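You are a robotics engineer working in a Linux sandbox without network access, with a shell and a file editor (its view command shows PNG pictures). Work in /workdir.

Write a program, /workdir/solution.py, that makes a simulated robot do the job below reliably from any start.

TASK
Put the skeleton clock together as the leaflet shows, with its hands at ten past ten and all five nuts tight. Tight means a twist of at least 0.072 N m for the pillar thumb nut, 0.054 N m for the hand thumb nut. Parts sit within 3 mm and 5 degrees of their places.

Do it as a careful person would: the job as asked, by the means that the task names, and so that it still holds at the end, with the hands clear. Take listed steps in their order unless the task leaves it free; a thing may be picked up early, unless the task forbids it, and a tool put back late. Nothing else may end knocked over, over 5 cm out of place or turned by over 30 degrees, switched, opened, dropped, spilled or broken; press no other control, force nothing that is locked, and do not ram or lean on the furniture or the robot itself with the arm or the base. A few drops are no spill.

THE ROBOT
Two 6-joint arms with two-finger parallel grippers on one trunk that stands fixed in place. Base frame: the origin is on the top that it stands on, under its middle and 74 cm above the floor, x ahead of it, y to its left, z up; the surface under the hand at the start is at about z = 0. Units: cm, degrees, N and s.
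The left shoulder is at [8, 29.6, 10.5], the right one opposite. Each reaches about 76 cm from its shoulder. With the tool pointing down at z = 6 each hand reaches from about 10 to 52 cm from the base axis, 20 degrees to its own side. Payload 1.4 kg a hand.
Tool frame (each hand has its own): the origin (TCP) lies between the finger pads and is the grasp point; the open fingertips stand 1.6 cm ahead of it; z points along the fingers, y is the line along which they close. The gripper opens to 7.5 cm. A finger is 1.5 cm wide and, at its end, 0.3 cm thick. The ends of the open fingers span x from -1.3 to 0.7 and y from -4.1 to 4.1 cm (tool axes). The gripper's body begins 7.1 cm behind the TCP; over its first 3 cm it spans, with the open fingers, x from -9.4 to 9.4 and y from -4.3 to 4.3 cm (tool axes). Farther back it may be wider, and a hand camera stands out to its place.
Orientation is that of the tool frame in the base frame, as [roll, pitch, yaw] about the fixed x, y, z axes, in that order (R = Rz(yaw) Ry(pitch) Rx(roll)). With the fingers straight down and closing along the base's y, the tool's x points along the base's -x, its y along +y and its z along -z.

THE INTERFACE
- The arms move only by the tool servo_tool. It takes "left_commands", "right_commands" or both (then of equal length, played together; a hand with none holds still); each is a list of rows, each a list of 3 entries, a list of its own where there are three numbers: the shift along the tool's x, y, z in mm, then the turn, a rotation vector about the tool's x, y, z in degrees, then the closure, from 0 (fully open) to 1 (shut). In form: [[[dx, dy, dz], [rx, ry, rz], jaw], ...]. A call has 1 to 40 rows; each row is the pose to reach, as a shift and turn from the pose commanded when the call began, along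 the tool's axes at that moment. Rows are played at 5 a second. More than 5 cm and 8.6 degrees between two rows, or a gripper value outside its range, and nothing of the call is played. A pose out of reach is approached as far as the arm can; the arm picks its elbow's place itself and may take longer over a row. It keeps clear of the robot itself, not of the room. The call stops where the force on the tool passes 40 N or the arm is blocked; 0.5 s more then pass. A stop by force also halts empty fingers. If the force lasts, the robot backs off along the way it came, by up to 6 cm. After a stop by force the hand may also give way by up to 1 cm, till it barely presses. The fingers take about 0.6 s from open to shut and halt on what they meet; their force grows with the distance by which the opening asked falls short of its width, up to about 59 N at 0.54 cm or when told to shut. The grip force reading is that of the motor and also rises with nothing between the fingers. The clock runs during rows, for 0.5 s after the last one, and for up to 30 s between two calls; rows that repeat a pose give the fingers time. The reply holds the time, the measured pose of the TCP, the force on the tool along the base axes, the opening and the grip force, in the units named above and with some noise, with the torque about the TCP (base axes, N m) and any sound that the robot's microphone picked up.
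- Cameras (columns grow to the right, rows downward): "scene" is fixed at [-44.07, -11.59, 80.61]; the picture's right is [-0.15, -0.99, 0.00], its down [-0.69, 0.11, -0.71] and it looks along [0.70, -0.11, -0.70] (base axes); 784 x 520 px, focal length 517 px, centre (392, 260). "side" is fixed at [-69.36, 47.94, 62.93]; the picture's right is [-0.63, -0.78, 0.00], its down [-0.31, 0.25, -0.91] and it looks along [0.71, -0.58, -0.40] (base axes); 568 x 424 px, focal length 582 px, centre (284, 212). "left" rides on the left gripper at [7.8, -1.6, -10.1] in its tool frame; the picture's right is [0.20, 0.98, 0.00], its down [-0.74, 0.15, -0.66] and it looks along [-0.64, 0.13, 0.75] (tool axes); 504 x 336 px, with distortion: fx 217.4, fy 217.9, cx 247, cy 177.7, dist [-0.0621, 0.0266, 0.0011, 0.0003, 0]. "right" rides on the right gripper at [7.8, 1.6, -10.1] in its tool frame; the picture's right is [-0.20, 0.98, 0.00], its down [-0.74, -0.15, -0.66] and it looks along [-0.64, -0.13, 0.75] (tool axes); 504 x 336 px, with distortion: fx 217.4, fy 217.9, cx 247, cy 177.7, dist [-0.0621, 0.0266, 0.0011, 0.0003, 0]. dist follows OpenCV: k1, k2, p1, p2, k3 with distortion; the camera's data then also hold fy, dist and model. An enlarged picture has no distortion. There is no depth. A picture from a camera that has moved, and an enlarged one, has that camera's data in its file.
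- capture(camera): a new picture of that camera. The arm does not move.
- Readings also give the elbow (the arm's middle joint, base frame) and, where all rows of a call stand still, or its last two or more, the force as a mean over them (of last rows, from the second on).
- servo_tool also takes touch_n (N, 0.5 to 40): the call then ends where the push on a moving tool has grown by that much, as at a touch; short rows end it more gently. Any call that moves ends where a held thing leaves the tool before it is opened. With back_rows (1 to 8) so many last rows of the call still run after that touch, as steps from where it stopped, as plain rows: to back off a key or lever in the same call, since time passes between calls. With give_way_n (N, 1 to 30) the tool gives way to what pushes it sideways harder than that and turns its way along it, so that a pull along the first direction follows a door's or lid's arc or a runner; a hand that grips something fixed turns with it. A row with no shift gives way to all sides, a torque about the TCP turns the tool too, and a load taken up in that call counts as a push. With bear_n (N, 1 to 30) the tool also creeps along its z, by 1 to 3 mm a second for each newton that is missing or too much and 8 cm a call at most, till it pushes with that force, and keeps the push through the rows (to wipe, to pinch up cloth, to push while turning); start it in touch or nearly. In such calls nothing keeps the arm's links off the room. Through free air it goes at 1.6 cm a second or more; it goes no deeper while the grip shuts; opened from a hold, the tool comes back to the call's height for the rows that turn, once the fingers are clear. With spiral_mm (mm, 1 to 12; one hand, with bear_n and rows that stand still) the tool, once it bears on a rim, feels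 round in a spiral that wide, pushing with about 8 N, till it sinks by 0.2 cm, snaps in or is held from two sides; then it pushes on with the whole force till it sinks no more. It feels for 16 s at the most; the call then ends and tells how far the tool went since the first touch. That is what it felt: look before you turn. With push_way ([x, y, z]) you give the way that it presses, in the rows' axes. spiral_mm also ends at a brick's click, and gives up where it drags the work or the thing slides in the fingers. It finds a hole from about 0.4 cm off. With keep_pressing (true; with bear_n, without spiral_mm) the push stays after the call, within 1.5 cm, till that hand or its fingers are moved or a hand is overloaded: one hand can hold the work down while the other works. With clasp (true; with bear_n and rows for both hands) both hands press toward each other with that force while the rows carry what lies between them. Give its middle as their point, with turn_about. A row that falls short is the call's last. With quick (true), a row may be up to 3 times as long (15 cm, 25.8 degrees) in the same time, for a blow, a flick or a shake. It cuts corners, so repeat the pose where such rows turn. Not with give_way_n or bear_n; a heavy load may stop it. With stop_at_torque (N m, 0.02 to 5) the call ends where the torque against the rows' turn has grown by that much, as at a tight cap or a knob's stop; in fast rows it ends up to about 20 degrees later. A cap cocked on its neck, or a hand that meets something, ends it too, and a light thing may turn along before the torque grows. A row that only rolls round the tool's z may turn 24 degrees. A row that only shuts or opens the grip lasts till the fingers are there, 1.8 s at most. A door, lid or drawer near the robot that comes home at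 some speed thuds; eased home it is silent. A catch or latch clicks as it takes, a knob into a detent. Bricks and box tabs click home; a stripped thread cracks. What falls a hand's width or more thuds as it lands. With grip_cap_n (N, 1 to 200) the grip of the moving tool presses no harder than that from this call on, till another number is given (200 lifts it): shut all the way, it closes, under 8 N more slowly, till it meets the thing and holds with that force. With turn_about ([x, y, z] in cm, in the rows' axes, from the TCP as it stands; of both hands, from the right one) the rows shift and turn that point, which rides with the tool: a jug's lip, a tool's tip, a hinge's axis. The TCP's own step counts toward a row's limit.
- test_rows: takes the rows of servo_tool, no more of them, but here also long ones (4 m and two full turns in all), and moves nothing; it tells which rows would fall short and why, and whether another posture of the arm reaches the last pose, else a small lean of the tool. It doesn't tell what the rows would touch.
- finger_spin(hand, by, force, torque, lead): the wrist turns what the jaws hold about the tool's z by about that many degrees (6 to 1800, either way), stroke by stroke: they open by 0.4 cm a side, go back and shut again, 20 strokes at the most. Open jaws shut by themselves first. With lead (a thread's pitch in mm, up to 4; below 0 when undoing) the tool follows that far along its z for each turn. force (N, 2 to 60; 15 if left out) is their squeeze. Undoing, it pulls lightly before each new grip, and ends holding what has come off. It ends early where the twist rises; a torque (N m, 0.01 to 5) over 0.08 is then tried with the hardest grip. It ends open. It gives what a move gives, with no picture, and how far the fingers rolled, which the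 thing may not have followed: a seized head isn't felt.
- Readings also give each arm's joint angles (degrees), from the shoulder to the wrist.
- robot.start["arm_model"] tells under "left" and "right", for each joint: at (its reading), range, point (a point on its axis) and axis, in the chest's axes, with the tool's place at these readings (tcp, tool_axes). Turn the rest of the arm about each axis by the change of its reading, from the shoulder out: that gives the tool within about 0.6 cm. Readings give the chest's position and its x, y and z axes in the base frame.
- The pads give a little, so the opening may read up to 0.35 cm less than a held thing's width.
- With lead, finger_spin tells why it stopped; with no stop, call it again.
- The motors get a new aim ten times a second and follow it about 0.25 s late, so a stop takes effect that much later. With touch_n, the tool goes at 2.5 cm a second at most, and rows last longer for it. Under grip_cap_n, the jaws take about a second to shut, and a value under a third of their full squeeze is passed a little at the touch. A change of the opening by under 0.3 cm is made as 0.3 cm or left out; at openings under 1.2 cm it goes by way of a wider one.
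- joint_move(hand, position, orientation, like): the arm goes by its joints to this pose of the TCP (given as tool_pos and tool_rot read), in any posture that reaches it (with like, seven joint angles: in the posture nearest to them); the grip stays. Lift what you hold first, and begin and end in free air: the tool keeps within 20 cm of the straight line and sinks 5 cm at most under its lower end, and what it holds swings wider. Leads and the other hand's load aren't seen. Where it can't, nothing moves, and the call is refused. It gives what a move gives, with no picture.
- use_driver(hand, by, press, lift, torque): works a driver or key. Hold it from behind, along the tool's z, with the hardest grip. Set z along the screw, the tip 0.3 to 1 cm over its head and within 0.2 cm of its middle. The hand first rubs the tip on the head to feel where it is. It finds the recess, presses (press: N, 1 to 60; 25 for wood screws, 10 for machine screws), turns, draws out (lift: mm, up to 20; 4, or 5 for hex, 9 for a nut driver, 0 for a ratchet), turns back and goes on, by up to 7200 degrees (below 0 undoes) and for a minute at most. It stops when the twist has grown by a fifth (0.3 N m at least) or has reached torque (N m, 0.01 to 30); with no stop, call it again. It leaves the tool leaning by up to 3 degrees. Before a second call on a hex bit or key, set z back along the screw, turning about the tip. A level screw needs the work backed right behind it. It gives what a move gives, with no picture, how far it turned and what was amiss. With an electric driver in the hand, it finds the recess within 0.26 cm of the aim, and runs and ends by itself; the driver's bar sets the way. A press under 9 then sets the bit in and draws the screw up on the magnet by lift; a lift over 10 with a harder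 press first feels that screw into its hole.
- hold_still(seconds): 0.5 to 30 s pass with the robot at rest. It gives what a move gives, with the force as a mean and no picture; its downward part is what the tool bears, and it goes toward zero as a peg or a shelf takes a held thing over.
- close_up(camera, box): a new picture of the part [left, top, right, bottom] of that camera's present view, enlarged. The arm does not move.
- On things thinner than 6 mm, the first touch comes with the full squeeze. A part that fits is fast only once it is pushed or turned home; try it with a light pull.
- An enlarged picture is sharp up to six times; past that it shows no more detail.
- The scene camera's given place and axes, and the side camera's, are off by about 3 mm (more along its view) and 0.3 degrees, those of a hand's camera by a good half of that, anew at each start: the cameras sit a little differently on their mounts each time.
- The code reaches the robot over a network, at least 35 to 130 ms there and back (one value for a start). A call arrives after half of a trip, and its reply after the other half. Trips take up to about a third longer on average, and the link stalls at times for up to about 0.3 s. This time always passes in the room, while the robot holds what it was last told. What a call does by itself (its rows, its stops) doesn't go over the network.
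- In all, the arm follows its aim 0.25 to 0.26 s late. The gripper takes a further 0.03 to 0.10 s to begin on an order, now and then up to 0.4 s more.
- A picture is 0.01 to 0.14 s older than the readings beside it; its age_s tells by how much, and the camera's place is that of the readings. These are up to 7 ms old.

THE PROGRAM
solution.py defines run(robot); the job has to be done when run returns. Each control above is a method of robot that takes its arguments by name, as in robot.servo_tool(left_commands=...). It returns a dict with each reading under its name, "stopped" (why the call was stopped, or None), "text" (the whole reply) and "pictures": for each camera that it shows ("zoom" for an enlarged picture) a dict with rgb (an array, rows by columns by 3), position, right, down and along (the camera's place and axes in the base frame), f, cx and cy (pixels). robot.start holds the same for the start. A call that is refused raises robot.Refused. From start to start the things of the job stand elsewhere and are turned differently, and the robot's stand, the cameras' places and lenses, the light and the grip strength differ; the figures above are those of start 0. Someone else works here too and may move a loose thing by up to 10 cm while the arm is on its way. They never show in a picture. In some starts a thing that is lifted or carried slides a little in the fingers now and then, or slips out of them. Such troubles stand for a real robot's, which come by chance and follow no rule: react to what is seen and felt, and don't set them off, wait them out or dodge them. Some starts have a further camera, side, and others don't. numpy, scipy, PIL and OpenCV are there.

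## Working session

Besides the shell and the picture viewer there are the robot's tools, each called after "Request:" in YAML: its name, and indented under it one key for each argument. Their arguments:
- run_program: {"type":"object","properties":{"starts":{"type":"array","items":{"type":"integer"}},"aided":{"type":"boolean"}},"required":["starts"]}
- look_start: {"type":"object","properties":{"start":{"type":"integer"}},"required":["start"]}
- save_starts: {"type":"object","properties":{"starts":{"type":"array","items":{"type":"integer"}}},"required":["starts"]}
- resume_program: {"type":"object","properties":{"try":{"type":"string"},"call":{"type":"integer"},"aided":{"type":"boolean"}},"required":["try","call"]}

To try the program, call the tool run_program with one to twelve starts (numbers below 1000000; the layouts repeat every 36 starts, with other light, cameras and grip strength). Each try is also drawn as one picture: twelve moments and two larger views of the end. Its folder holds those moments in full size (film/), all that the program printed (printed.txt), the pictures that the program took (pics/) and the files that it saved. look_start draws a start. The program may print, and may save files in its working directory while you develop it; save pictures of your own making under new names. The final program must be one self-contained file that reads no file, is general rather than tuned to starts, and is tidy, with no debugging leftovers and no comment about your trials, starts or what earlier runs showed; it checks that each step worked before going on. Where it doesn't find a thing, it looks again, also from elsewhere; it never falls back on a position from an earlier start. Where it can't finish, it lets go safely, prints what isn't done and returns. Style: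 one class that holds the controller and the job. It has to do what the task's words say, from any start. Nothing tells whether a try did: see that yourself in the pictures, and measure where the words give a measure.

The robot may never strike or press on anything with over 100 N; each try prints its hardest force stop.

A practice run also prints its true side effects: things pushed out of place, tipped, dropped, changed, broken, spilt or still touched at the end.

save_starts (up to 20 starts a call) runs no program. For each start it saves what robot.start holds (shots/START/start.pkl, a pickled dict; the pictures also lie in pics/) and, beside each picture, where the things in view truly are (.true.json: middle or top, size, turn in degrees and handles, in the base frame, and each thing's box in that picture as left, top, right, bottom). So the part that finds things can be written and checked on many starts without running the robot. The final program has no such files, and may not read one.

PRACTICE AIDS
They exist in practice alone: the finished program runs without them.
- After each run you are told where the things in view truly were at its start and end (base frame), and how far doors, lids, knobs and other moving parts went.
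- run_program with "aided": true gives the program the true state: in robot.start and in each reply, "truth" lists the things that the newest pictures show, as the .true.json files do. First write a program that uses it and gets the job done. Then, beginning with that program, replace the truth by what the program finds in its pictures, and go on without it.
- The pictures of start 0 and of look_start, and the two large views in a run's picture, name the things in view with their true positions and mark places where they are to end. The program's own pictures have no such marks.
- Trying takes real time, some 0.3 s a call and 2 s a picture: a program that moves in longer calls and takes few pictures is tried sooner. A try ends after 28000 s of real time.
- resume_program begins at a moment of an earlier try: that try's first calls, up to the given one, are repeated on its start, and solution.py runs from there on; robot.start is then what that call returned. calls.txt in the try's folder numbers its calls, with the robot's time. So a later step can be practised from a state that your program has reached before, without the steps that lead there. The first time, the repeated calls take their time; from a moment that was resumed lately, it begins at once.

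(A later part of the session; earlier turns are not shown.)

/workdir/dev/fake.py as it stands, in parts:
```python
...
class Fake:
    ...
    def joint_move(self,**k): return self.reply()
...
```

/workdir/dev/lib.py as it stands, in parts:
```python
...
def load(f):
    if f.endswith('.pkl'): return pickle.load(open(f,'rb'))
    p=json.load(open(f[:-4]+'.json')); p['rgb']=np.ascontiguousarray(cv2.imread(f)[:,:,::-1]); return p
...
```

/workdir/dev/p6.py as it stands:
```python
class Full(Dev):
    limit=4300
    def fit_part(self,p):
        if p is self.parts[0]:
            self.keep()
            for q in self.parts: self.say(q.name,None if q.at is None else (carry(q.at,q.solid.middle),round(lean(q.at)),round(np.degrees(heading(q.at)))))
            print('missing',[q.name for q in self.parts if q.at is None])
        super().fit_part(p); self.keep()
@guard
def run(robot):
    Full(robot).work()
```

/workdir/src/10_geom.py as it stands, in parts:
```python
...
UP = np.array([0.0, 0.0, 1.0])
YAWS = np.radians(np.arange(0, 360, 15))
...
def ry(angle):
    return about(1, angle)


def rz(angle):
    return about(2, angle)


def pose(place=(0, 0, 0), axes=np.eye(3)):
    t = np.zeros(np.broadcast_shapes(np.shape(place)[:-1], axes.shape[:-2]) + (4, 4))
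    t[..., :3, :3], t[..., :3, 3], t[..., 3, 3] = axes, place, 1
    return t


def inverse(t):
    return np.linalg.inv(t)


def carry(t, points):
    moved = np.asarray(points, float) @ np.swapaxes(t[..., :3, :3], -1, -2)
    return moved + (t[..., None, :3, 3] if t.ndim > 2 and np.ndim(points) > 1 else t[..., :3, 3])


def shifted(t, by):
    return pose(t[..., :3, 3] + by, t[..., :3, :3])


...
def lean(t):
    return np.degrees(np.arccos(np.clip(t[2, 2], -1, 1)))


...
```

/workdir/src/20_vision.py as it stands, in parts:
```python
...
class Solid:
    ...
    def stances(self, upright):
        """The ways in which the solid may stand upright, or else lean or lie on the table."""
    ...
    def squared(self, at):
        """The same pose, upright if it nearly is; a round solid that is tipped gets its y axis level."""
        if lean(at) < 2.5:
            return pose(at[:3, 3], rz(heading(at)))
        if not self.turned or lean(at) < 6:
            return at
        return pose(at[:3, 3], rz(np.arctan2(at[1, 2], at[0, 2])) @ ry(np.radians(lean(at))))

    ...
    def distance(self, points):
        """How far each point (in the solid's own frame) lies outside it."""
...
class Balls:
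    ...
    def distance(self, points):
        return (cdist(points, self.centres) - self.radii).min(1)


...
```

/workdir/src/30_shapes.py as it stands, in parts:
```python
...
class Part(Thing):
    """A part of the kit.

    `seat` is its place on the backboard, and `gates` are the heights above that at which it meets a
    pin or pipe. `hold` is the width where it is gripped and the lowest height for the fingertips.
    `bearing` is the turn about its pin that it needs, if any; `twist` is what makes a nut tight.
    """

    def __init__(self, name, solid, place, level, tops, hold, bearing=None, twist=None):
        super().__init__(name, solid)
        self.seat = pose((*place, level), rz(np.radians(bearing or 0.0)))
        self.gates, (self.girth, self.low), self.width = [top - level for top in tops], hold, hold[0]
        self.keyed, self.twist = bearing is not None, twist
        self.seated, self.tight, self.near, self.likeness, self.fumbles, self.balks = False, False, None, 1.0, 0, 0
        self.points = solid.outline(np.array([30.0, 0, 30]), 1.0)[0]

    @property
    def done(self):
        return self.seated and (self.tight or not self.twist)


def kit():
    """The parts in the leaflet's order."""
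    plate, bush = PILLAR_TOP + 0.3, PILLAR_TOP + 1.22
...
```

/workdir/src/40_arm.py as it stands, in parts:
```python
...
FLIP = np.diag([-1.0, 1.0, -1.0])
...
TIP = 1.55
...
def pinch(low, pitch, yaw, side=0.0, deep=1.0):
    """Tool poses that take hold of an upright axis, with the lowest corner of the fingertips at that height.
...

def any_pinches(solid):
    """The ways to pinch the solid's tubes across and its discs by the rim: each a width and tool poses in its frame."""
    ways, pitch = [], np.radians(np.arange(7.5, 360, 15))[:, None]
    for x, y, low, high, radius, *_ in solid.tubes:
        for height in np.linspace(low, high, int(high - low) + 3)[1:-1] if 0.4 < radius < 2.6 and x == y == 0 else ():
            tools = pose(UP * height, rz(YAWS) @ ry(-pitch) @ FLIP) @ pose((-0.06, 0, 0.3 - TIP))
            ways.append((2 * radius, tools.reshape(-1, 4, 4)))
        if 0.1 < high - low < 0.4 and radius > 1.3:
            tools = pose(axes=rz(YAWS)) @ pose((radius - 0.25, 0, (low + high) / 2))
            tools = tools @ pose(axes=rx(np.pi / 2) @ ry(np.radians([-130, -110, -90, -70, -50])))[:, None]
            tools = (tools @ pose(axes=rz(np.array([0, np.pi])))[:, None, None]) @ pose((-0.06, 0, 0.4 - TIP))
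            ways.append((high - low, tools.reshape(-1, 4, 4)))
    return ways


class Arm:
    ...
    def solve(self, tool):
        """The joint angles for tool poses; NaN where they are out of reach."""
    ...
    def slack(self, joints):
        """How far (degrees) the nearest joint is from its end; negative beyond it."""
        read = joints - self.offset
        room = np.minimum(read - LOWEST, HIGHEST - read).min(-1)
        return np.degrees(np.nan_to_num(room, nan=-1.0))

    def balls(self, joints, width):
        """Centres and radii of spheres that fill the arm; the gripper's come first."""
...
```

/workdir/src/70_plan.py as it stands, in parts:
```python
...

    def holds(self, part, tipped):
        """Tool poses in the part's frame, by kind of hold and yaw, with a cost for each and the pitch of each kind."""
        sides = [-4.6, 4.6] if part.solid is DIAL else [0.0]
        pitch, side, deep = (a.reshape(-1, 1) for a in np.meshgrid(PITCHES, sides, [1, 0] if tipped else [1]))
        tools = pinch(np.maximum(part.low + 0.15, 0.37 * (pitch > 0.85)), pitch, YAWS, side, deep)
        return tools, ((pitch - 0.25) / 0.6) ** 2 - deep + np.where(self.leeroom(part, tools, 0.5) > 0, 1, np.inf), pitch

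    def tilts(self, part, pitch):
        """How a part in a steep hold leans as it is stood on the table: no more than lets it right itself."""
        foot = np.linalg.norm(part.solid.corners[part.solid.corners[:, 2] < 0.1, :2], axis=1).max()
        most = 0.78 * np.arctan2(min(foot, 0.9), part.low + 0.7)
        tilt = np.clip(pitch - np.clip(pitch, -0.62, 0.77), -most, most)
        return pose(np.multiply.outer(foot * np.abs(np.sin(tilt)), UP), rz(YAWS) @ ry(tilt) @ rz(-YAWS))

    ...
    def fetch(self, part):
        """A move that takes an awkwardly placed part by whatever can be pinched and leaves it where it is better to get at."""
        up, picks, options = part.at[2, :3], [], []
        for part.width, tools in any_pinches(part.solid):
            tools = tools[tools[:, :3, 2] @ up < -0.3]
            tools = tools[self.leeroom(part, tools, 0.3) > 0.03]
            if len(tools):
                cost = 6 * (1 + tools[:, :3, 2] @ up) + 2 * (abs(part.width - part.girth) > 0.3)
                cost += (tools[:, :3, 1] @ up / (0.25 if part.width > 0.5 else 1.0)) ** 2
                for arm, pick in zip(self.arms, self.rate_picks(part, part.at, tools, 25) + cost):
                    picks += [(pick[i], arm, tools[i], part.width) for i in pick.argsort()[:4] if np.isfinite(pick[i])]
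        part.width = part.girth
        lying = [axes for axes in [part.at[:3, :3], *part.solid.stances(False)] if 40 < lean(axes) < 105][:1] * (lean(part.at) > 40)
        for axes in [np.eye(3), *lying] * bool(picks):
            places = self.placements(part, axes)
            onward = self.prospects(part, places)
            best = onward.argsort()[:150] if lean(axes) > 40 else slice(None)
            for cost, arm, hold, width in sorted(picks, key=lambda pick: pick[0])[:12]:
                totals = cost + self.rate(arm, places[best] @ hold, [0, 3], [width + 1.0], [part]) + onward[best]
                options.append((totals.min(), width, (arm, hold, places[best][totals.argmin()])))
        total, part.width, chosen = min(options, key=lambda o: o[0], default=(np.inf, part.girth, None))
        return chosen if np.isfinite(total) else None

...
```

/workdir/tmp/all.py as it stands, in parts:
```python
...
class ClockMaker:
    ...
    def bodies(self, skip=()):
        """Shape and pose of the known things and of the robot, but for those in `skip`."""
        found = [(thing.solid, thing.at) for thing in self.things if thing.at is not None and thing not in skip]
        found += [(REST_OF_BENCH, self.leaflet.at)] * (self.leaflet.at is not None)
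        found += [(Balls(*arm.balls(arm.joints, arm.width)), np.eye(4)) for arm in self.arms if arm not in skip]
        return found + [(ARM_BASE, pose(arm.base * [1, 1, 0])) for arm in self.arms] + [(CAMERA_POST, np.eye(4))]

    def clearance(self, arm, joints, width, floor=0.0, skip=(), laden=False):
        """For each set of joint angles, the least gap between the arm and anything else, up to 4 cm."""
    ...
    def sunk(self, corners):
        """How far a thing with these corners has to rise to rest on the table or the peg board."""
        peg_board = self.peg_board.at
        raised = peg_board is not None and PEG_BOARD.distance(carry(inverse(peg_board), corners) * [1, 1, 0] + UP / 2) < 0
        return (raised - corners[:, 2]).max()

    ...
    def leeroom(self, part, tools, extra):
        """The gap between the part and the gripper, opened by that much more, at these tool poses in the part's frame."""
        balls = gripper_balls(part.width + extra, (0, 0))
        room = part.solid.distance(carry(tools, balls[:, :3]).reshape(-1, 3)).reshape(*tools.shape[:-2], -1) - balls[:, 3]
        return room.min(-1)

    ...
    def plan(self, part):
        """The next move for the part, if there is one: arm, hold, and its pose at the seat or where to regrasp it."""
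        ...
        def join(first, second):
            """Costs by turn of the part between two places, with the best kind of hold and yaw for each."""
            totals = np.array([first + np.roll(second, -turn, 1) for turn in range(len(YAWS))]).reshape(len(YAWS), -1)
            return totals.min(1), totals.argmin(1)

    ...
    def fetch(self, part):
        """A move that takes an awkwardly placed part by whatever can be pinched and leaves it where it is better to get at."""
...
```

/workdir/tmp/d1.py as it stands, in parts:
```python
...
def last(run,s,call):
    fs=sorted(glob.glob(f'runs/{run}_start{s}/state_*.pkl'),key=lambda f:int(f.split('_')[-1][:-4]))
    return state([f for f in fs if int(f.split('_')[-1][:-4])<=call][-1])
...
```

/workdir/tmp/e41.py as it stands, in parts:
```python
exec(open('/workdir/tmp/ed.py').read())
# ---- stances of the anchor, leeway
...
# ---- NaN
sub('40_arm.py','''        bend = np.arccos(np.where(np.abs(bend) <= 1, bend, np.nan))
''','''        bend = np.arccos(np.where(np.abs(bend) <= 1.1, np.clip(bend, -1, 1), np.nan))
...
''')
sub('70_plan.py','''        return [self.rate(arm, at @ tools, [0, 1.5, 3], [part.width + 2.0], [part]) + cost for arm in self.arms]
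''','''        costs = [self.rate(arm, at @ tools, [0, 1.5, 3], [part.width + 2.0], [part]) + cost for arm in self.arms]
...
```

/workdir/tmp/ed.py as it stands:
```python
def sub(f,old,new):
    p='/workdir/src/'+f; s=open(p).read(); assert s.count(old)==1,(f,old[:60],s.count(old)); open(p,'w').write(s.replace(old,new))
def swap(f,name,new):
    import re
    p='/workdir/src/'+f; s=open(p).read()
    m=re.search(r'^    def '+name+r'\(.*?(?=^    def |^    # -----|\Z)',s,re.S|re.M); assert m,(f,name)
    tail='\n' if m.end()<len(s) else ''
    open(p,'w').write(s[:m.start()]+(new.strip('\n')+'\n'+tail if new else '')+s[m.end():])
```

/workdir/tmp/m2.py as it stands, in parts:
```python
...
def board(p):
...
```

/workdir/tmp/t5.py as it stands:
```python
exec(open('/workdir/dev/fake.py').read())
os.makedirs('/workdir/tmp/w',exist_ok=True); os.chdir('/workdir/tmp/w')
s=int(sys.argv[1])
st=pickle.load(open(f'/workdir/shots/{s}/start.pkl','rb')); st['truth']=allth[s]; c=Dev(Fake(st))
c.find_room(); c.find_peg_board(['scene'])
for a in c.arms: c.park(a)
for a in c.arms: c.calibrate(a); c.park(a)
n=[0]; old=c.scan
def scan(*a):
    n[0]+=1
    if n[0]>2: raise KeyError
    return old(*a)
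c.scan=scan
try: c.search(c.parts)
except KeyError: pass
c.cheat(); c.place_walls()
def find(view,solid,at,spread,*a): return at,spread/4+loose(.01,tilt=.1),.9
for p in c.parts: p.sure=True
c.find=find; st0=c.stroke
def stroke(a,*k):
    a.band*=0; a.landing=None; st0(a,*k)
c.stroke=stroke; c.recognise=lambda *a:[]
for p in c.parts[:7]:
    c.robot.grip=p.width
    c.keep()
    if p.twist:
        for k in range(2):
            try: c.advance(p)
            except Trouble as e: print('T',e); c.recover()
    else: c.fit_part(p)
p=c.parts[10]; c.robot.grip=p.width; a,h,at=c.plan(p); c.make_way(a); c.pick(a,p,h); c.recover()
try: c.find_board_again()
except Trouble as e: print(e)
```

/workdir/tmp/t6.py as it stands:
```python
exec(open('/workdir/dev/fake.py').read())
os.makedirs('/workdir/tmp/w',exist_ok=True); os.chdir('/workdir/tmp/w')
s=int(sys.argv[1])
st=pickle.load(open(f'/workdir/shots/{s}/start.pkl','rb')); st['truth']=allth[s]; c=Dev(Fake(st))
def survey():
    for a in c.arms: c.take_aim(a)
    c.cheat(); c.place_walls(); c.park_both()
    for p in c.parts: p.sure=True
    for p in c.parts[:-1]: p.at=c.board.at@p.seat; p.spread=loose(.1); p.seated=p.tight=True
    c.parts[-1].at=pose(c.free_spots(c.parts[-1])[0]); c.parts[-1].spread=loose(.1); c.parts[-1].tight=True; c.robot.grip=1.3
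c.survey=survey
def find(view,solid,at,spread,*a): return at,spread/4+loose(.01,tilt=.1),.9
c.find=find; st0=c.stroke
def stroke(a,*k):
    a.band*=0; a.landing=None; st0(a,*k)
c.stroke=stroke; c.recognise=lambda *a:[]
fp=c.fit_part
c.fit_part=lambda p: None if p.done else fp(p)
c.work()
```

```bash
cd /workdir && cat dev/fake.py dev/off.py && grep -n "rolls" src/*.py && sed -n '/^class Solid/,/^class Balls/p' src/20_vision.py | head -130
```

```text
exec(open('/workdir/dev/off.py').read())
class Fake:
    """Ideal arms; pictures are noise. For catching crashes and for planner tests."""
    class Refused(Exception): pass
    def __init__(self,start):
        self.start=start; self.t=0; self.T={n:told_pose(start,n) for n in('left','right')}; self.w={n:7.5 for n in self.T}; self.mount={n:Arm(n,start).mount for n in self.T}; self.grip=0; self.rgb=None
    def reply(self,**k):
        r=dict(stopped=None,text='',time=self.t,**k)
        for n,T in self.T.items(): r.update({n+'_tool_pos':T[:3,3].copy(),n+'_tool_rot':Rotation.from_matrix(T[:3,:3]).as_euler('xyz',degrees=True),n+'_width':self.w[n],n+'_finger_force':0,n+'_ft_force':np.zeros(3),n+'_moment':np.zeros(3)})
        return r
    def joint_move(self,**k): return self.reply()
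    def servo_tool(self,**k):
        for n in self.T:
            if n+'_commands' in k:
                rows=k[n+'_commands']; d,r,j=rows[-1]; self.T[n]=self.T[n]@pose(np.array(d)/10,spin(np.radians(r))); self.w[n]=7.5*(1-j) if j<1 else self.grip; self.t+=.2*len(rows)+.5
        return self.reply()
    def close_up(self,camera,box):
        p=dict(self.start['pictures'][camera]); h,w=p['rgb'].shape[:2]; k=w/(box[2]-box[0]); self.t+=.8
        p['rgb']=cv2.warpAffine(p['rgb'],np.array([[k,0,-k*box[0]],[0,k,-k*box[1]]]),(w,h)); p['f']*=k; p['cx']=(p['cx']-box[0])*k; p['cy']=(p['cy']-box[1])*k
        if camera in self.T: F=self.T[camera]@self.mount[camera]; p.update(position=F[:3,3],right=F[:3,0],down=F[:3,1],along=F[:3,2])
        return self.reply(pictures=dict(zoom=p))
exec(open('/workdir/tmp/v1.py').read().split("if __name__")[0])
_h=open('/workdir/dev/harness.py').read().replace("LOG = open('log.txt', 'w') if os.path.basename(os.getcwd()) != 'workdir' else None","LOG=None"); exec(_h)
def state(f):
    d=pickle.load(open(f,'rb')); return Dev.resume(type('R',(),dict(start=d['start'])),f)
allth=pickle.load(open('/workdir/tmp/allth.pkl','rb'))
SOL={p.name:p.solid for p in kit()}
def blob(f):
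    v,d=obs(f); v.hidden=[(Balls(*b) if isinstance(b,tuple) else Solid(*b),at) for b,at in d['hidden']]; return v,d
def blobsheet(fs,cols=5,w=300):
    ims=[];L=[]
    for f in fs:
        v,d=blob(f); im=draw(v,[(SOL[d['name']],d['at'])] if d['name'] else [],k=1)
        ims.append(im); L.append(f"{f[-8:-4]} {d['name']} {d['found']:.2f}")
    sheet(ims,'/workdir/tmp/a.png',cols,w,L)
src/20_vision.py:97:    `rolls` are the turns about its axis, from its x axis up, with which it may lie on its tube.
src/20_vision.py:100:    def __init__(self, tubes=(), blocks=(), rolls=()):
src/20_vision.py:101:        self.tubes, self.blocks, self.rolls = list(tubes), list(blocks), rolls
src/20_vision.py:121:        downs = [-UP] + [rz(roll) @ unit((-1, 0, -0.035)) for roll in self.rolls]
src/30_shapes.py:68:    rolls=np.radians([-54, -36, -18, 0, 18, 36, 54]))
class Solid:
    """A rigid thing made of upright tubes and convex blocks.

    A tube is (x, y, bottom, top, radius, bore, stuff, edges); `edges` names those that show in
    pictures: t(op rim), b(ottom rim), s(ides), h(ole); capitals stand for toothed or rounded rims.
    `rolls` are the turns about its axis, from its x axis up, with which it may lie on its tube.
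    """

    def __init__(self, tubes=(), blocks=(), rolls=()):
        self.tubes, self.blocks, self.rolls = list(tubes), list(blocks), rolls
        self.round = np.array([t[:6] for t in self.tubes], float).reshape(-1, 6)
        ring = np.array([(np.cos(a), np.sin(a), 0) for a in np.arange(16) * np.pi / 8])
        self.pieces = [(np.vstack([ring * r + (x, y, lo), ring * r + (x, y, hi)]), stuff)
                       for x, y, lo, hi, r, _, stuff, _ in self.tubes] + [(b[0], b[2]) for b in self.blocks]
        self.corners = np.vstack([corners for corners, _ in self.pieces])
        self.middle = (self.corners.min(0) + self.corners.max(0)) / 2
        self.radius = np.linalg.norm(self.corners - self.middle, axis=1).max()
        self.turned = not self.blocks

    def stances(self, upright):
        """The ways in which the solid may stand upright, or else lean or lie on the table."""
        spins = [0] if self.turned else np.arange(24) * np.pi / 12
        if upright:
            return list(rz(np.array(spins)))
        hull = ConvexHull(self.corners)
        a, b, c = np.moveaxis(self.corners[hull.simplices], 1, 0)
        areas, normals = np.linalg.norm(np.cross(b - a, c - a), axis=1), hull.equations[:, :3]
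        if self.turned:
            normals = np.stack([np.hypot(*normals.T[:2]), 0 * areas, normals[:, 2]], 1)
        downs = [-UP] + [rz(roll) @ unit((-1, 0, -0.035)) for roll in self.rolls]
        for normal in normals[np.argsort(-areas)]:
            if max(np.dot(downs, normal)) < 0.98 and areas[normals @ normal > 0.99].sum() > 0.07 * areas.sum():
                downs.append(normal)
        downs += [ry(-tilt) @ -UP for tilt in (0.27, 0.55) if self.turned]
        lying = [rx(np.pi) if down[2] > 0.999 else swing(down, -UP) for down in downs[1:]]
        return [rz(yaw) @ axes for axes in lying for yaw in np.arange(20) * np.pi / 10]

    def leeway(self, at, across, height):
        """How loosely a rough look tells the pose: things that stand or lie have a sure tilt, those that lean do not."""
        spread = loose(across, height, 6.0 if 6 < lean(at) < 45 else 1.0, 0.0 if self.turned and lean(at) < 6 else 6.0)
        if lean(at) > 45 and not self.turned:
            spread[3:, 3:] += np.outer(at[:3, 2], at[:3, 2]) * 0.15 ** 2
        return spread

    def squared(self, at):
        """The same pose, upright if it nearly is; a round solid that is tipped gets its y axis level."""
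        if lean(at) < 2.5:
            return pose(at[:3, 3], rz(heading(at)))
        if not self.turned or lean(at) < 6:
            return at
        return pose(at[:3, 3], rz(np.arctan2(at[1, 2], at[0, 2])) @ ry(np.radians(lean(at))))

    def outline(self, eye, spacing):
        """Edge points, their directions and their sharpness, for an eye in the solid's own frame."""
        points, ways, sharp = [], [], []

        def line(a, b, weight=1.0):
            length = np.linalg.norm(b - a)
            n = int(round(length / spacing))
            if n:
                points.append(a + np.outer((np.arange(n) + 0.5) / n, b - a))
                ways.append(np.tile((b - a) / length, (n, 1)))
                sharp.append(np.full(n, weight))

        def circle(x, y, z, r, weight=1.0):
            n = max(int(2 * np.pi * r / spacing), 6)
            c, s = np.cos(np.arange(n) * 2 * np.pi / n), np.sin(np.arange(n) * 2 * np.pi / n)
            points.append(np.stack([x + r * c, y + r * s, np.full(n, z)], 1))
            ways.append(np.stack([-s, c, np.zeros(n)], 1))
            sharp.append(np.full(n, weight))

        for x, y, lo, hi, r, bore, _, edges in self.tubes:
            for letter, z in (("t", hi), ("b", lo)):
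                if letter in edges.lower():
                    circle(x, y, z, r, 1.0 if letter in edges else 0.3)
                if "h" in edges and (letter == "t" or eye[2] < lo or hi - lo < bore):
                    circle(x, y, z, bore)
            away = np.hypot(eye[0] - x, eye[1] - y)
            if "s" in edges and away > r:
                for side in (-1, 1):
                    a = np.arctan2(eye[1] - y, eye[0] - x) + side * np.arccos(r / away)
                    foot = np.array([x + r * np.cos(a), y + r * np.sin(a), lo])
                    line(foot, foot + UP * (hi - lo))
        for _, _, _, lines in self.blocks:
            for a, b, weight in lines:
                line(a, b, weight)
        return np.vstack(points), np.vstack(ways), np.concatenate(sharp)

    def hides(self, points, eye, slack=0.012):
        """Which points lie behind or inside the solid, seen from the eye (all in its own frame)."""
        ray = eye - points
        rise = np.where(np.abs(ray[:, 2]) < 1e-9, 1e-9, ray[:, 2])[:, None]

        def between(lo, hi):
            a, b = (lo + slack - points[:, 2:]) / rise, (hi - slack - points[:, 2:]) / rise
            return np.maximum(np.minimum(a, b), 0), np.minimum(np.maximum(a, b), 1)

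        x, y, lo, hi, r, bore = self.round.T
        first, last = between(lo, hi)
        dx, dy = points[:, :1] - x, points[:, 1:2] - y
        aa = (ray[:, :1] ** 2 + ray[:, 1:2] ** 2) + 1e-12
        ab, bb = dx * ray[:, :1] + dy * ray[:, 1:2], dx * dx + dy * dy

        def off(t):
            return (aa * t + 2 * ab) * t + bb

        hit = ((first < last) & (off(np.clip(-ab / aa, first, last)) < (r - slack) ** 2)
               & (np.maximum(off(first), off(last)) >= np.maximum(bore + slack, 0) ** 2)).any(1)
        for _, faces, _, _ in self.blocks:
            speed = ray @ faces[:, :3].T
            t = -(points @ faces[:, :3].T + faces[:, 3] + slack) / np.where(np.abs(speed) < 1e-9, 1e-9, speed)
            hit |= np.where(speed < -1e-9, t, 0).max(1) < np.where(speed >= -1e-9, t, 1).min(1)
        return hit

    def distance(self, points):
        """How far each point (in the solid's own frame) lies outside it."""
        x, y, lo, hi, r, bore = self.round.T
        out = np.hypot(points[:, :1] - x, points[:, 1:2] - y)
        out = np.maximum(out - r, np.where(bore > 2, bore - out, -1))
        over = np.maximum(lo - points[:, 2:], points[:, 2:] - hi)
        near = (np.hypot(np.maximum(out, 0), np.maximum(over, 0)) + np.minimum(np.maximum(out, over), 0))
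        near = near.min(1, initial=99.0)
        for _, faces, _, _ in self.blocks:
            near = np.minimum(near, (points @ faces[:, :3].T + faces[:, 3]).max(1))
        return near


def passing(eye, points, centres):
    """How near the line of sight to each point passes each centre."""
    rays, off = points - eye, centres - eye
```

```bash
cd /workdir && grep -rh "test_rows" runs/*/log.txt runs/*/printed.txt 2>/dev/null | head -5; grep -rl "test_rows" dev tmp/*.py | head
```

```text
dev/p8.py
dev/e4.py
dev/e1.py
tmp/all.py
tmp/e41.py
```

```bash
cd /workdir && cat dev/p8.py; ls runs | tail -30; grep -rh "short" runs/039*/printed.txt runs/039*/log.txt 2>/dev/null | cut -c1-400 | head -12
```

```text
import re
@guard
def run(robot):
    c=Dev(robot); out=[]
    for a in c.arms: c.take_aim(a)
    for a in c.arms: c.travel(a,np.array([a.joints[0],-0.17,-0.3,-0.35,0,0]))
    for a in c.arms: c.travel(a,np.array([np.sign(a.base[1])*.7,-0.17,-0.3,-0.35,0,0]))
    rng=np.random.default_rng(1)
    for a in c.arms:
        n=0; c.set_jaws(a,3.0)
        while n<260:
            s=np.sign(a.base[1])
            if n%3==2: p=a.base*[1,1,0]+rz(rng.uniform(-2,2))@[rng.uniform(6,16),0,0]+UP*rng.choice([1,1,3,8,15])
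            else: p=np.array([rng.uniform(-8,16),s*rng.uniform(-8,16),rng.choice([1,1,1,3,8,15,25,35])])
            T=pose(p)@pinch(0,rng.choice(PITCHES[4:]),rng.uniform(0,6.3))
            q=a.solve(T)
            if not a.slack(q)>2: continue
            if n%3==2: q0=a.solve(shifted(T,unit((p-a.base)*[1,1,0])*14))
            else: q0=q+[s*rng.uniform(.3,.7),0,0,0,0,0]
            if not a.slack(q0)>2: continue
            pre=np.linspace(a.aim,q0,9)[1:]; qs=np.vstack([pre,np.linspace(q0,q,33)[1:]])
            steps=inverse(a.place(a.aim))@a.place(qs)
            r=robot.test_rows(**{a.name+'_commands':[[(10*t[:3,3]).tolist(),np.degrees(turn_of(t)).tolist(),.6] for t in steps]})
            out.append((a.name,qs,r['text'])); n+=1
    pickle.dump((robot.start,out),open('probe.pkl','wb'))
    print(out[0][2][:500]); print(out[1][2][:500])
037_start26
037_start3
037_start5
037_start6
037_start7
038_start0
038_start10
038_start16
038_start19
038_start24
038_start26
038_start3
038_start33
038_start35
038_start5
038_start6
038_start7
039_start3
040_start0
040_start1
040_start12
040_start13
040_start14
040_start15
040_start16
040_start21
040_start24
040_start32
040_start35
040_start6
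left hand would fall short: row 8, 16, 17, 18, 19, 20, 21, 22, 23, 24, 25, 26, 27, 28, 29, 30, 31, 32, 33, 34, 35, 36, 37, 38, 39, 40 (row 8: the arm would meet the robot's body; short by 4.0 cm and 201.0 degrees; no clear posture reaches the last pose from here; it does with the tool turned by [5.0, -14.0, 0.0] degrees about the base axes)
```

```bash
cd /workdir && python3 - <<'E'
exec(open('tmp/ed.py').read())
sub('30_shapes.py',"rolls=np.radians([-54, -36, -18, 0, 18, 36, 54]))","rolls=np.radians([-22, 22]))")
s=open('dev/fake.py').read()
s=s.replace("    def joint_move(","    def test_rows(self,**k): return dict(text='all rows fine')\n    def joint_move(")
open('dev/fake.py','w').write(s)
E
dev/mk.sh dev/p6.py; (time python3 tmp/t5.py 2 2>&1 | tail -8 | cut -c1-200) & (time python3 tmp/t6.py 2 2>&1 | tail -8 | cut -c1-200); wait; rm -f tmp/w/state_*; cat tmp/l2.py
```

```text
[32 t50 c4] RESULT hand nut [ 0.    0.    0.53  0.   -0.    0.  ]
[34 t54 c4]   see board 0.9 [0. 0. 0. 0. 0. 0.]
[35 t54 c4]   see seated [0.9 0. ] [0. 0. 0. 0. 0. 0.]
[35 t54 c4] RESULT hour hand [ 0.  0.  0. -0. -0. -0.]
[37 t58 c5]   see board 0.9 [0. 0. 0. 0. 0. 0.]
[38 t59 c5]   see seated [0.9 0. ] [0. 0. 0. 0. 0. 0.]
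[38 t59 c5] RESULT minute hand [-0.  0.  0. -0.  0.  0.]
The clock is put together, with its nuts tight.
[527 t1003 c50] down miss [ 0.  0. -0.]
[529 t1006 c50] width 1.2 0
[531 t1009 c50]   see held [0.9 1. ] [0. 0. 0. 0. 0. 0.]
[534 t1014 c50]   see held [0.9 1. ] [0. 0. 0. 0. 0. 0.]
[536 t1018 c50]   see held [0.9 1. ] [0. 0. 0. 0. 0. 0.]
[537 t1020 c51] set down [ 0.  -0.  -0.5]
[540 t1024 c51]   see minute wheel [0.9 0. ] [0. 0. 0. 0. 0. 0.]
[546 t1037 c51]   see backboard 0.9 [0. 0. 0. 0. 0. 0.]
exec(open('/workdir/dev/fake.py').read())
os.makedirs('/workdir/tmp/w',exist_ok=True); os.chdir('/workdir/tmp/w')
for s,k in [((6,11),(5,4),(4,6)),((35,11),(19,4),(4,16))][int(sys.argv[1])]:
    st=pickle.load(open(f'/workdir/shots/{s}/start.pkl','rb')); st['truth']=allth[s]; c=Dev(Fake(st)); c.say=lambda *a:None; c.cheat(); c.place_walls()
    for a in c.arms: a.read=np.radians([np.sign(a.base[1])*60,-22,5,-15,0,0])
    for p in c.parts[:k]: p.at=c.board.at@p.seat; p.seated=True
    p=c.parts[k]; spot=p.at[:3,3]*[1,1,0] if p.at is not None else np.array([40,-20,0.])
    tilts=sorted({round(lean(x)) for x in p.solid.stances(False)}); print(s,p.name,spot,tilts)
    tilt={11:97,4:73}.get(k,90)
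    for az in (0,45,180,315):
        axes=rz(np.radians(az))@ry(np.radians(tilt)); co=p.solid.corners@axes.T
        p.at=pose(spot-axes@p.solid.middle*[1,1,0]-UP*co[:,2].min(),axes); out=[]; t0=time.time()
        for n in range(5):
            m=c.plan(p); how='plan'
            if not m: m=c.fetch(p); how='round'
            if not m: out.append('FAIL'); break
            a,h,at=m; final=np.linalg.norm(at[:3,3]-(c.board.at@p.seat)[:3,3])<.1
            out.append(f'{how} {a.name[0]} hold {lean(h@pose(axes=FLIP)):.0f} world {lean(p.at@h@pose(axes=FLIP)):.0f}->{lean(at@h@pose(axes=FLIP)):.0f} '+('seat' if final else str(at[:2,3].round())))
            p.at=at
            if final: break
        print('  ',az,round(time.time()-t0),' | '.join(out),flush=True)
real	0m3.969s
user	0m4.533s
sys	0m0.178s

real	0m44.201s
user	0m49.634s
sys	0m1.109s
```

```bash
cd /workdir && cat > tmp/f1.py <<'E'
exec(open('/workdir/tmp/d1.py').read().split("if __name__")[0])
def chain(c,p,n=5):
    out=[]; t0=time.time(); c.say=lambda *a:None; c.allows=lambda *a:True
    for a in c.arms: a.held=None; a.read=np.radians([np.sign(a.base[1])*60,-22,5,-15,0,0])
    for k in range(n):
        m=c.plan(p); how='plan'
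        if not m: m=c.fetch(p); how='fetch'
        if not m: out.append('FAIL'); break
        a,h,at=m; final=np.linalg.norm(at[:3,3]-(c.board.at@p.seat)[:3,3])<.1
        out.append(f'{how} {a.name[0]} w{p.width:.2f} hold {lean(h@pose(axes=FLIP)):.0f} world {lean(p.at@h@pose(axes=FLIP)):.0f}->{lean(at@h@pose(axes=FLIP)):.0f} lean {lean(p.at):.0f}->{lean(at):.0f} '+('seat' if final else str(at[:2,3].round())))
        p.at=at
        if final: break
    print('  ',round(time.time()-t0),'s',' | '.join(out),flush=True)
if __name__=='__main__':
  for s,st,o,k in [((13,260,331,1),(32,170,325,1)),((24,2000,None,11),(14,2000,None,3),(21,2000,None,3),(35,2000,None,3))][int(sys.argv[1])]:
    c=last('040',s,st); p=c.parts[k]
    if o: p.at=p.solid.squared(pickle.load(open(f'runs/040_start{s}/o/{o:04d}.pkl','rb'))['at'])
    print(s,p.name,None if p.at is None else (p.at[:3,3],lean(p.at)))
    if k==3:
        spot=p.at[:3,3]*[1,1,0]
        for az in (0,90,180,270):
            axes=rz(np.radians(az))@p.solid.stances(False)[0]; co=p.solid.corners@axes.T
            p.at=pose(spot-axes@p.solid.middle*[1,1,0]-UP*co[:,2].min(),axes); p.at=shifted(p.at,UP*c.sunk(carry(p.at,p.solid.corners))); chain(c,p)
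    else: chain(c,p)
E
(python3 tmp/f1.py 0 > tmp/f1_0.txt 2>&1 &) ; timeout 500 python3 tmp/f1.py 1; cat tmp/f1_0.txt
```

```text
24 cannon pinion (array([ 3.09, 42.61,  0.42]), np.float64(0.0))
   7 s plan l w0.86 hold 25 world 25->25 lean 0->0 [15. 12.] | plan l w0.86 hold 16 world 16->16 lean 0->0 seat
14 anchor (array([17.26,  8.78, -0.03]), np.float64(0.0))
   8 s plan r w1.20 hold 58 world 31->53 lean 88->5 [15.  6.] | plan r w1.20 hold 16 world 11->16 lean 5->0 seat
   5 s plan l w1.20 hold 58 world 31->53 lean 88->5 [ 42. -21.] | plan r w1.20 hold 8 world 3->8 lean 5->0 seat
   3 s plan r w1.20 hold 65 world 24->60 lean 88->5 [ 48. -45.] | plan r w1.20 hold 16 world 12->16 lean 5->0 seat
   5 s plan l w1.20 hold 58 world 31->53 lean 88->5 [ 42. -21.] | plan r w1.20 hold 16 world 11->16 lean 5->0 seat
21 anchor (array([53.03, 42.44,  0.07]), np.float64(0.0))
13 large wheel (array([13.47, 24.16,  0.19]), np.float64(50.72739983723062))
   12 s plan r w1.20 hold 32 world 27->32 lean 51->0 seat
32 large wheel (array([ 12.76, -24.9 ,   0.68]), np.float64(50.31197142863112))
Traceback (most recent call last):
  File "/workdir/tmp/f1.py", line 24, in <module>
    else: chain(c,p)
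          ~~~~~^^^^^
  File "/workdir/tmp/f1.py", line 7, in chain
    if not m: m=c.fetch(p); how='fetch'
                ~~~~~~~^^^
  File "/workdir/tmp/all.py", line 1665, in fetch
    lying = [axes for axes in [part.at[:3, :3], *part.solid.stances(False)] if 40 < lean(axes) < 105][:1] * (lean(part.at) > 40)
            ~~~~~~~~~~~~~~~~~~~~~~~~~~~~~~~~~~~~~~~~~~~~~~~~~~~~~~~~~~~~~~~~~~~~~~~~~~~~~~~~~~~~~~~~~~~~~~^~~~~~~~~~~~~~~~~~~~~~
TypeError: can't multiply sequence by non-int of type 'numpy.bool'Traceback (most recent call last):
  File "/workdir/tmp/f1.py", line 23, in <module>
    p.at=pose(spot-axes@p.solid.middle*[1,1,0]-UP*co[:,2].min(),axes); p.at=shifted(p.at,UP*c.sunk(carry(p.at,p.solid.corners))); chain(c,p)
                                                                                                                                  ~~~~~^^^^^
  File "/workdir/tmp/f1.py", line 7, in chain
    if not m: m=c.fetch(p); how='fetch'
                ~~~~~~~^^^
  File "/workdir/tmp/all.py", line 1665, in fetch
    lying = [axes for axes in [part.at[:3, :3], *part.solid.stances(False)] if 40 < lean(axes) < 105][:1] * (lean(part.at) > 40)
            ~~~~~~~~~~~~~~~~~~~~~~~~~~~~~~~~~~~~~~~~~~~~~~~~~~~~~~~~~~~~~~~~~~~~~~~~~~~~~~~~~~~~~~~~~~~~~~^~~~~~~~~~~~~~~~~~~~~~
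TypeError: can't multiply sequence by non-int of type 'numpy.bool'
```

```bash
cd /workdir && cat src/10_geom.py | sed -n 1,119p
```

```text
import re
from contextlib import suppress
from itertools import islice

import cv2
import numpy as np
from scipy.linalg import block_diag
from scipy.spatial import ConvexHull
from scipy.spatial.distance import cdist
from scipy.spatial.transform import Rotation

UP = np.array([0.0, 0.0, 1.0])
YAWS = np.radians(np.arange(0, 360, 15))


# ---------------------------------------------------------------- rigid motions (cm, radians)

def unit(v):
    v = np.asarray(v, float)
    return v / max(np.linalg.norm(v), 1e-12)


def spin(vector):
    return cv2.Rodrigues(np.asarray(vector, float))[0]


def turn_of(matrix):
    return Rotation.from_matrix(matrix[:3, :3]).as_rotvec()


def about(axis, angle):
    """The turn about a coordinate axis; an array of angles gives an array of turns."""
    i, j = (axis + 1) % 3, (axis + 2) % 3
    turn = np.zeros(np.shape(angle) + (3, 3))
    turn[..., axis, axis] = 1
    turn[..., i, i] = turn[..., j, j] = np.cos(angle)
    turn[..., j, i], turn[..., i, j] = np.sin(angle), -np.sin(angle)
    return turn


def rx(angle):
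    return about(0, angle)


def ry(angle):
    return about(1, angle)


def rz(angle):
    return about(2, angle)


def pose(place=(0, 0, 0), axes=np.eye(3)):
    t = np.zeros(np.broadcast_shapes(np.shape(place)[:-1], axes.shape[:-2]) + (4, 4))
    t[..., :3, :3], t[..., :3, 3], t[..., 3, 3] = axes, place, 1
    return t


def inverse(t):
    return np.linalg.inv(t)


def carry(t, points):
    moved = np.asarray(points, float) @ np.swapaxes(t[..., :3, :3], -1, -2)
    return moved + (t[..., None, :3, 3] if t.ndim > 2 and np.ndim(points) > 1 else t[..., :3, 3])


def shifted(t, by):
    return pose(t[..., :3, 3] + by, t[..., :3, :3])


def nudged(t, step):
    """The pose shifted by step[:3] and turned about its own origin by step[3:], in outer axes."""
    return pose(t[:3, 3] + step[:3], spin(step[3:]) @ t[:3, :3])


def gap(a, b):
    """The step that nudges pose a into pose b."""
    return np.concatenate([b[:3, 3] - a[:3, 3], turn_of(b[:3, :3] @ a[:3, :3].T)])


def swing(a, b):
    """The least turn that takes direction a to direction b."""
    axis = np.cross(a, b)
    return spin(unit(axis) * np.arctan2(np.linalg.norm(axis), np.dot(a, b)))


def wrap(a):
    return (a + np.pi) % (2 * np.pi) - np.pi


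def heading(t):
    flat = swing(t[:3, 2], UP) @ t[:3, 0]
    return np.arctan2(flat[1], flat[0])


def lean(t):
    return np.degrees(np.arccos(np.clip(t[2, 2], -1, 1)))


def lattice(x0, x1, y0, y1, step):
    return np.array([(x, y, 0.0) for x in np.arange(x0, x1, step) for y in np.arange(y0, y1, step)])


def skew(v):
    return np.array([[0, -v[2], v[1]], [v[2], 0, -v[0]], [-v[1], v[0], 0]])


def loose(across, height=None, tilt=0.0, turn=None):
    """A pose covariance from deviations in cm and degrees."""
    height, turn = across if height is None else height, tilt if turn is None else turn
    return np.diag(np.maximum([across, across, height, *np.radians([tilt, tilt, turn])], 1e-4) ** 2)


def passed_on(spread, pivot, at):
    """The covariance of pose `at`, given that of a frame `pivot` (in its own axes) to which it is tied."""
    link = np.kron(np.eye(2), pivot[:3, :3])
    link[:3, 3:] = -skew(at[:3, 3] - pivot[:3, 3]) @ pivot[:3, :3]
    return link @ spread @ link.T
```

```bash
cd /workdir && python3 - <<'E'
exec(open('tmp/ed.py').read())
sub('10_geom.py',"    return np.degrees(np.arccos(np.clip(t[2, 2], -1, 1)))","    return float(np.degrees(np.arccos(np.clip(t[2, 2], -1, 1))))")
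E
(python3 tmp/f1.py 0 > tmp/f1_0.txt 2>&1 &) ; timeout 560 python3 tmp/f1.py 1; cat tmp/f1_0.txt
```

```text
24 cannon pinion (array([ 3.09, 42.61,  0.42]), 0.0)
   8 s plan l w0.86 hold 25 world 25->25 lean 0->0 [15. 12.] | plan l w0.86 hold 16 world 16->16 lean 0->0 seat
14 anchor (array([17.26,  8.78, -0.03]), 0.0)
   10 s plan r w1.20 hold 58 world 31->53 lean 88->5 [15.  6.] | plan r w1.20 hold 16 world 11->16 lean 5->0 seat
   10 s plan l w1.20 hold 58 world 31->53 lean 88->5 [ 42. -21.] | plan r w1.20 hold 8 world 3->8 lean 5->0 seat
   4 s plan r w1.20 hold 65 world 24->60 lean 88->5 [ 48. -45.] | plan r w1.20 hold 16 world 12->16 lean 5->0 seat
   5 s plan l w1.20 hold 58 world 31->53 lean 88->5 [ 42. -21.] | plan r w1.20 hold 16 world 11->16 lean 5->0 seat
21 anchor (array([53.03, 42.44,  0.07]), 0.0)
   8 s fetch l w0.98 hold 83 world 10->10 lean 88->88 [23. 18.] | plan l w1.20 hold 65 world 24->60 lean 88->5 [27. -9.] | plan l w1.20 hold 16 world 13->16 lean 5->0 seat
   12 s fetch l w0.98 hold 83 world 9->9 lean 88->88 [22.  4.] | fetch l w0.98 hold 83 world 10->10 lean 88->88 [23. 18.] | plan l w1.20 hold 65 world 24->60 lean 88->5 [27. -9.] | plan l w1.20 hold 16 world 13->16 lean 5->0 seat
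   1 s FAIL
   1 s FAIL
35 anchor (array([35.29, 32.33,  1.12]), 0.0)
   1 s FAIL
   1 s FAIL
   5 s plan l w1.20 hold 65 world 24->60 lean 88->5 [33. -6.] | plan l w1.20 hold 16 world 12->16 lean 5->0 seat
   5 s plan l w1.20 hold 58 world 31->53 lean 88->5 [33. -6.] | plan l w1.20 hold 16 world 12->16 lean 5->0 seat
13 large wheel (array([13.47, 24.16,  0.19]), 50.72739983723062)
   12 s plan r w1.20 hold 32 world 27->32 lean 51->0 seat
32 large wheel (array([ 12.76, -24.9 ,   0.68]), 50.31197142863112)
   16 s fetch l w0.18 hold 90 world 48->48 lean 50->50 [ 22. -29.] | plan r w1.20 hold 32 world 18->32 lean 50->0 seat
```

```bash
cd /workdir && cat > tmp/f2.py <<'E'
exec(open('/workdir/tmp/f1.py').read().split("if __name__=='__main__':\n  for s,st")[0])
def why2(c,p):
    up=p.at[2,:3]; at=p.at; sunk=c.sunk(carry(at,p.solid.corners)); at=shifted(at,UP*np.clip(sunk,-.4*(sunk>-1),.8)); out=[]
    for p.width,tools in any_pinches(p.solid):
        tools=tools[tools[:,:3,2]@up<-.3]; tools=tools[np.abs(tools[:,:3,1]@up)<.3]
        if not len(tools): continue
        r0=c.leeroom(p,tools,.3); room=np.min([c.leeroom(p,shifted(tools,r*at[2,:3]),e) for r,e in((.45,2),(.45,1.2),(1.2,2),(2.2,2))],0)
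        for a in c.arms:
            T=at@tools; J=a.solve(np.stack([shifted(T,UP*r) for r in(0,1.5,3)])); sl=a.slack(J).min(0)
            for i in np.flatnonzero(sl>-3):
                cs,r=a.balls(J[0,i],p.width+2); tab=(cs[:,2]-1.25*r).min(); rm=c.clearance(a,J[:,i],p.width+2,-.9,[p]+c.arms).min()
                near=min(((b.distance(carry(inverse(t),cs[:-10]))-r[:-10]).min(),k) for k,(b,t) in enumerate(c.bodies([p]+c.arms)))
                out.append((min(sl[i]-1,(tab+.1)*3,rm-.15,(room[i]-.1)*5,(r0[i]-.03)*5),c.arms.index(a),p.width,lean(T[i]@pose(axes=FLIP)),sl[i],tab,rm,room[i],r0[i],*near))
    print('merit arm width lean slack tab rm room r0 near k'); [print('  ',np.array(o).round(2)) for o in sorted(out,reverse=True)[:6]]
if __name__=='__main__':
  for s,az in((21,180),(21,270),(35,0)):
    c=last('040',s,2000); p=c.parts[3]; spot=p.at[:3,3]*[1,1,0]
    axes=rz(np.radians(az))@p.solid.stances(False)[0]; co=p.solid.corners@axes.T
    p.at=pose(spot-axes@p.solid.middle*[1,1,0]-UP*co[:,2].min(),axes); p.at=shifted(p.at,UP*c.sunk(carry(p.at,p.solid.corners))); why2(c,p); print(c.walls, c.walls@[*spot,1])
E
python3 tmp/f2.py
```

```text
merit arm width lean slack tab rm room r0 near k
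   [-0.13  0.    0.98 11.79 16.55 -0.14  0.79  0.42  0.11  4.17  1.  ]
   [-0.35  0.    0.98 25.44 39.68 -0.22  0.72  0.38  0.15  4.24  2.  ]
   [-0.42  0.    0.98 25.44 40.33 -0.24  0.7   0.55  0.15  4.05  2.  ]
   [-0.44  0.    0.98 25.72 20.55 -0.25  0.69  0.38  0.15  4.29 13.  ]
   [-0.5   0.    0.98 25.72 21.43 -0.27  0.67  0.54  0.15  3.72 13.  ]
   [-0.5   0.    0.98 40.03 61.04 -0.27  0.67  0.36  0.15  1.97  2.  ]
[[-1.    0.06  0.01 68.69]
 [ 0.06  1.   -0.02 46.33]] [18.36 91.93]
merit arm width lean slack tab rm room r0 near k
   [-0.21  0.    0.98 12.41 19.67 -0.17  0.77  0.5   0.11  4.33  2.  ]
   [-0.35  0.    0.98 25.44  9.36 -0.22  0.72  0.38  0.15  2.59  1.  ]
   [-0.42  0.    0.98 25.44 10.1  -0.24  0.7   0.55  0.15  2.74  1.  ]
   [-0.44  0.    0.98 25.72 36.16 -0.25  0.69  0.38  0.15  4.01  2.  ]
   [-0.45  0.    0.98 12.41 18.71 -0.15  0.79  0.07 -0.06  4.32 13.  ]
   [-0.5   0.    0.98 25.72 36.51 -0.27  0.67  0.54  0.15  3.99  2.  ]
[[-1.    0.06  0.01 68.69]
 [ 0.06  1.   -0.02 46.33]] [18.36 91.93]
merit arm width lean slack tab rm room r0 near k
   [-0.03  0.    0.98  8.88 29.19  0.93  0.12  0.43  0.16  0.12  2.  ]
   [-0.05  0.    0.98  9.68 36.15  0.9   0.1   0.43  0.16  0.1   2.  ]
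   [-0.05  0.    0.98  8.88 29.06  0.91  0.1   0.56  0.16  0.1   2.  ]
   [-0.07  0.    0.98  9.68 36.01  0.88  0.08  0.55  0.16  0.08  2.  ]
   [-0.07  0.    0.98  8.88 28.9   0.89  0.08  0.56  0.16  0.08  2.  ]
   [-0.09  0.    0.98 11.79 14.85  0.87  0.06  0.56  0.16  0.06  2.  ]
[[-1.    0.    0.   70.92]
 [ 0.    1.    0.01 49.82]] [35.7  82.23]
```

```bash
cd /workdir && python3 - <<'E'
exec(open('tmp/ed.py').read())
sub('40_arm.py','def any_pinches(solid):','def any_pinches(solid, yaws):')
sub('40_arm.py',"tools = pose(UP * height, rz(YAWS) @ ry(-pitch) @ FLIP) @ pose((-0.06, 0, 0.3 - TIP))","tools = pose(UP * height, rz(yaws) @ ry(-pitch) @ FLIP) @ pose((-0.06, 0, min(radius - 0.28, 0.3) - TIP))")
sub('40_arm.py',"tools = pose(axes=rz(YAWS)) @ pose((radius - 0.25","tools = pose(axes=rz(yaws)) @ pose((radius - 0.25")
sub('70_plan.py','''    def holds(self, part, tipped):
        """Tool poses in the part's frame, by kind of hold and yaw, with a cost for each and the pitch of each kind."""
''','''    def holds(self, part, tipped):
        """Tool poses in the part's frame, by kind of hold and yaw, with a cost for each and the pitch of each kind."""
''')
sub('70_plan.py',"tools = pinch(np.maximum(part.low + 0.15, 0.37 * (pitch > 0.85)), pitch, YAWS, side, deep)","tools = pinch(np.maximum(part.low + 0.15, 0.37 * (pitch > 0.85)), pitch, part.yaws, side, deep)")
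sub('70_plan.py',"rz(YAWS) @ ry(tilt) @ rz(-YAWS))","rz(part.yaws) @ ry(tilt) @ rz(-part.yaws))")
sub('70_plan.py',"any_pinches(part.solid):","any_pinches(part.solid, part.yaws):")
sub('30_shapes.py','''    @property
    def done(self):''','''    @property
    def yaws(self):
        """Yaws about its axis to grip it at; if it is tipped, some of them have the fingers closing level."""
        return YAWS + np.arctan2(self.at[2, 1], self.at[2, 0]) * (lean(self.at) > 40)

    @property
    def done(self):''')
E
(python3 tmp/f1.py 0 > tmp/f1_0.txt 2>&1 &) ; timeout 560 python3 tmp/f1.py 1; cat tmp/f1_0.txt
```

```text
24 cannon pinion (array([ 3.09, 42.61,  0.42]), 0.0)
   8 s plan l w0.86 hold 25 world 25->25 lean 0->0 [15. 12.] | plan l w0.86 hold 16 world 16->16 lean 0->0 seat
14 anchor (array([17.26,  8.78, -0.03]), 0.0)
   10 s plan r w1.20 hold 65 world 23->60 lean 88->5 [ 48. -51.] | plan r w1.20 hold 16 world 11->16 lean 5->0 seat
   9 s plan l w1.20 hold 58 world 30->53 lean 88->5 [ 42. -21.] | plan r w1.20 hold 8 world 3->8 lean 5->0 seat
   4 s plan r w1.20 hold 65 world 23->60 lean 88->5 [ 48. -51.] | plan r w1.20 hold 16 world 11->16 lean 5->0 seat
   5 s plan l w1.20 hold 58 world 30->53 lean 88->5 [ 42. -21.] | plan r w1.20 hold 8 world 3->8 lean 5->0 seat
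21 anchor (array([53.03, 42.44,  0.07]), 0.0)
   8 s fetch l w0.98 hold 67 world 20->20 lean 88->88 [23. 18.] | plan l w1.20 hold 58 world 30->53 lean 88->5 [27. -9.] | plan l w1.20 hold 16 world 12->16 lean 5->0 seat
   8 s fetch l w0.98 hold 67 world 20->20 lean 88->88 [23. 18.] | plan l w1.20 hold 58 world 30->53 lean 88->5 [27. -9.] | plan l w1.20 hold 16 world 12->16 lean 5->0 seat
   9 s fetch l w0.98 hold 112 world 25->25 lean 88->88 [21.  8.] | plan l w1.20 hold 65 world 23->60 lean 88->5 [27. -9.] | plan l w1.20 hold 16 world 12->16 lean 5->0 seat
   9 s fetch l w0.98 hold 112 world 25->25 lean 88->88 [21.  8.] | plan l w1.20 hold 65 world 23->60 lean 88->5 [27. -9.] | plan l w1.20 hold 16 world 12->16 lean 5->0 seat
35 anchor (array([35.29, 32.33,  1.12]), 0.0)
   12 s fetch l w0.98 hold 83 world 5->5 lean 88->88 [29. -1.] | plan r w1.20 hold 58 world 30->53 lean 88->5 [45.  6.] | plan l w1.20 hold 16 world 13->16 lean 5->0 seat
   11 s fetch l w0.98 hold 83 world 5->5 lean 88->88 [29. -1.] | plan r w1.20 hold 58 world 30->53 lean 88->5 [45.  6.] | plan l w1.20 hold 16 world 13->16 lean 5->0 seat
   5 s plan l w1.20 hold 65 world 23->60 lean 88->5 [ 12. -15.] | plan l w1.20 hold 24 world 19->24 lean 5->0 seat
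   5 s plan l w1.20 hold 58 world 30->53 lean 88->5 [48. 42.] | plan l w1.20 hold 16 world 12->16 lean 5->0 seat
13 large wheel (array([13.47, 24.16,  0.19]), 50.72739983723062)
   13 s plan r w1.20 hold 32 world 27->32 lean 51->0 seat
32 large wheel (array([ 12.76, -24.9 ,   0.68]), 50.31197142863112)
   13 s fetch l w0.18 hold 90 world 48->48 lean 50->50 [ 22. -29.] | plan r w1.20 hold 32 world 18->32 lean 50->0 seat
```

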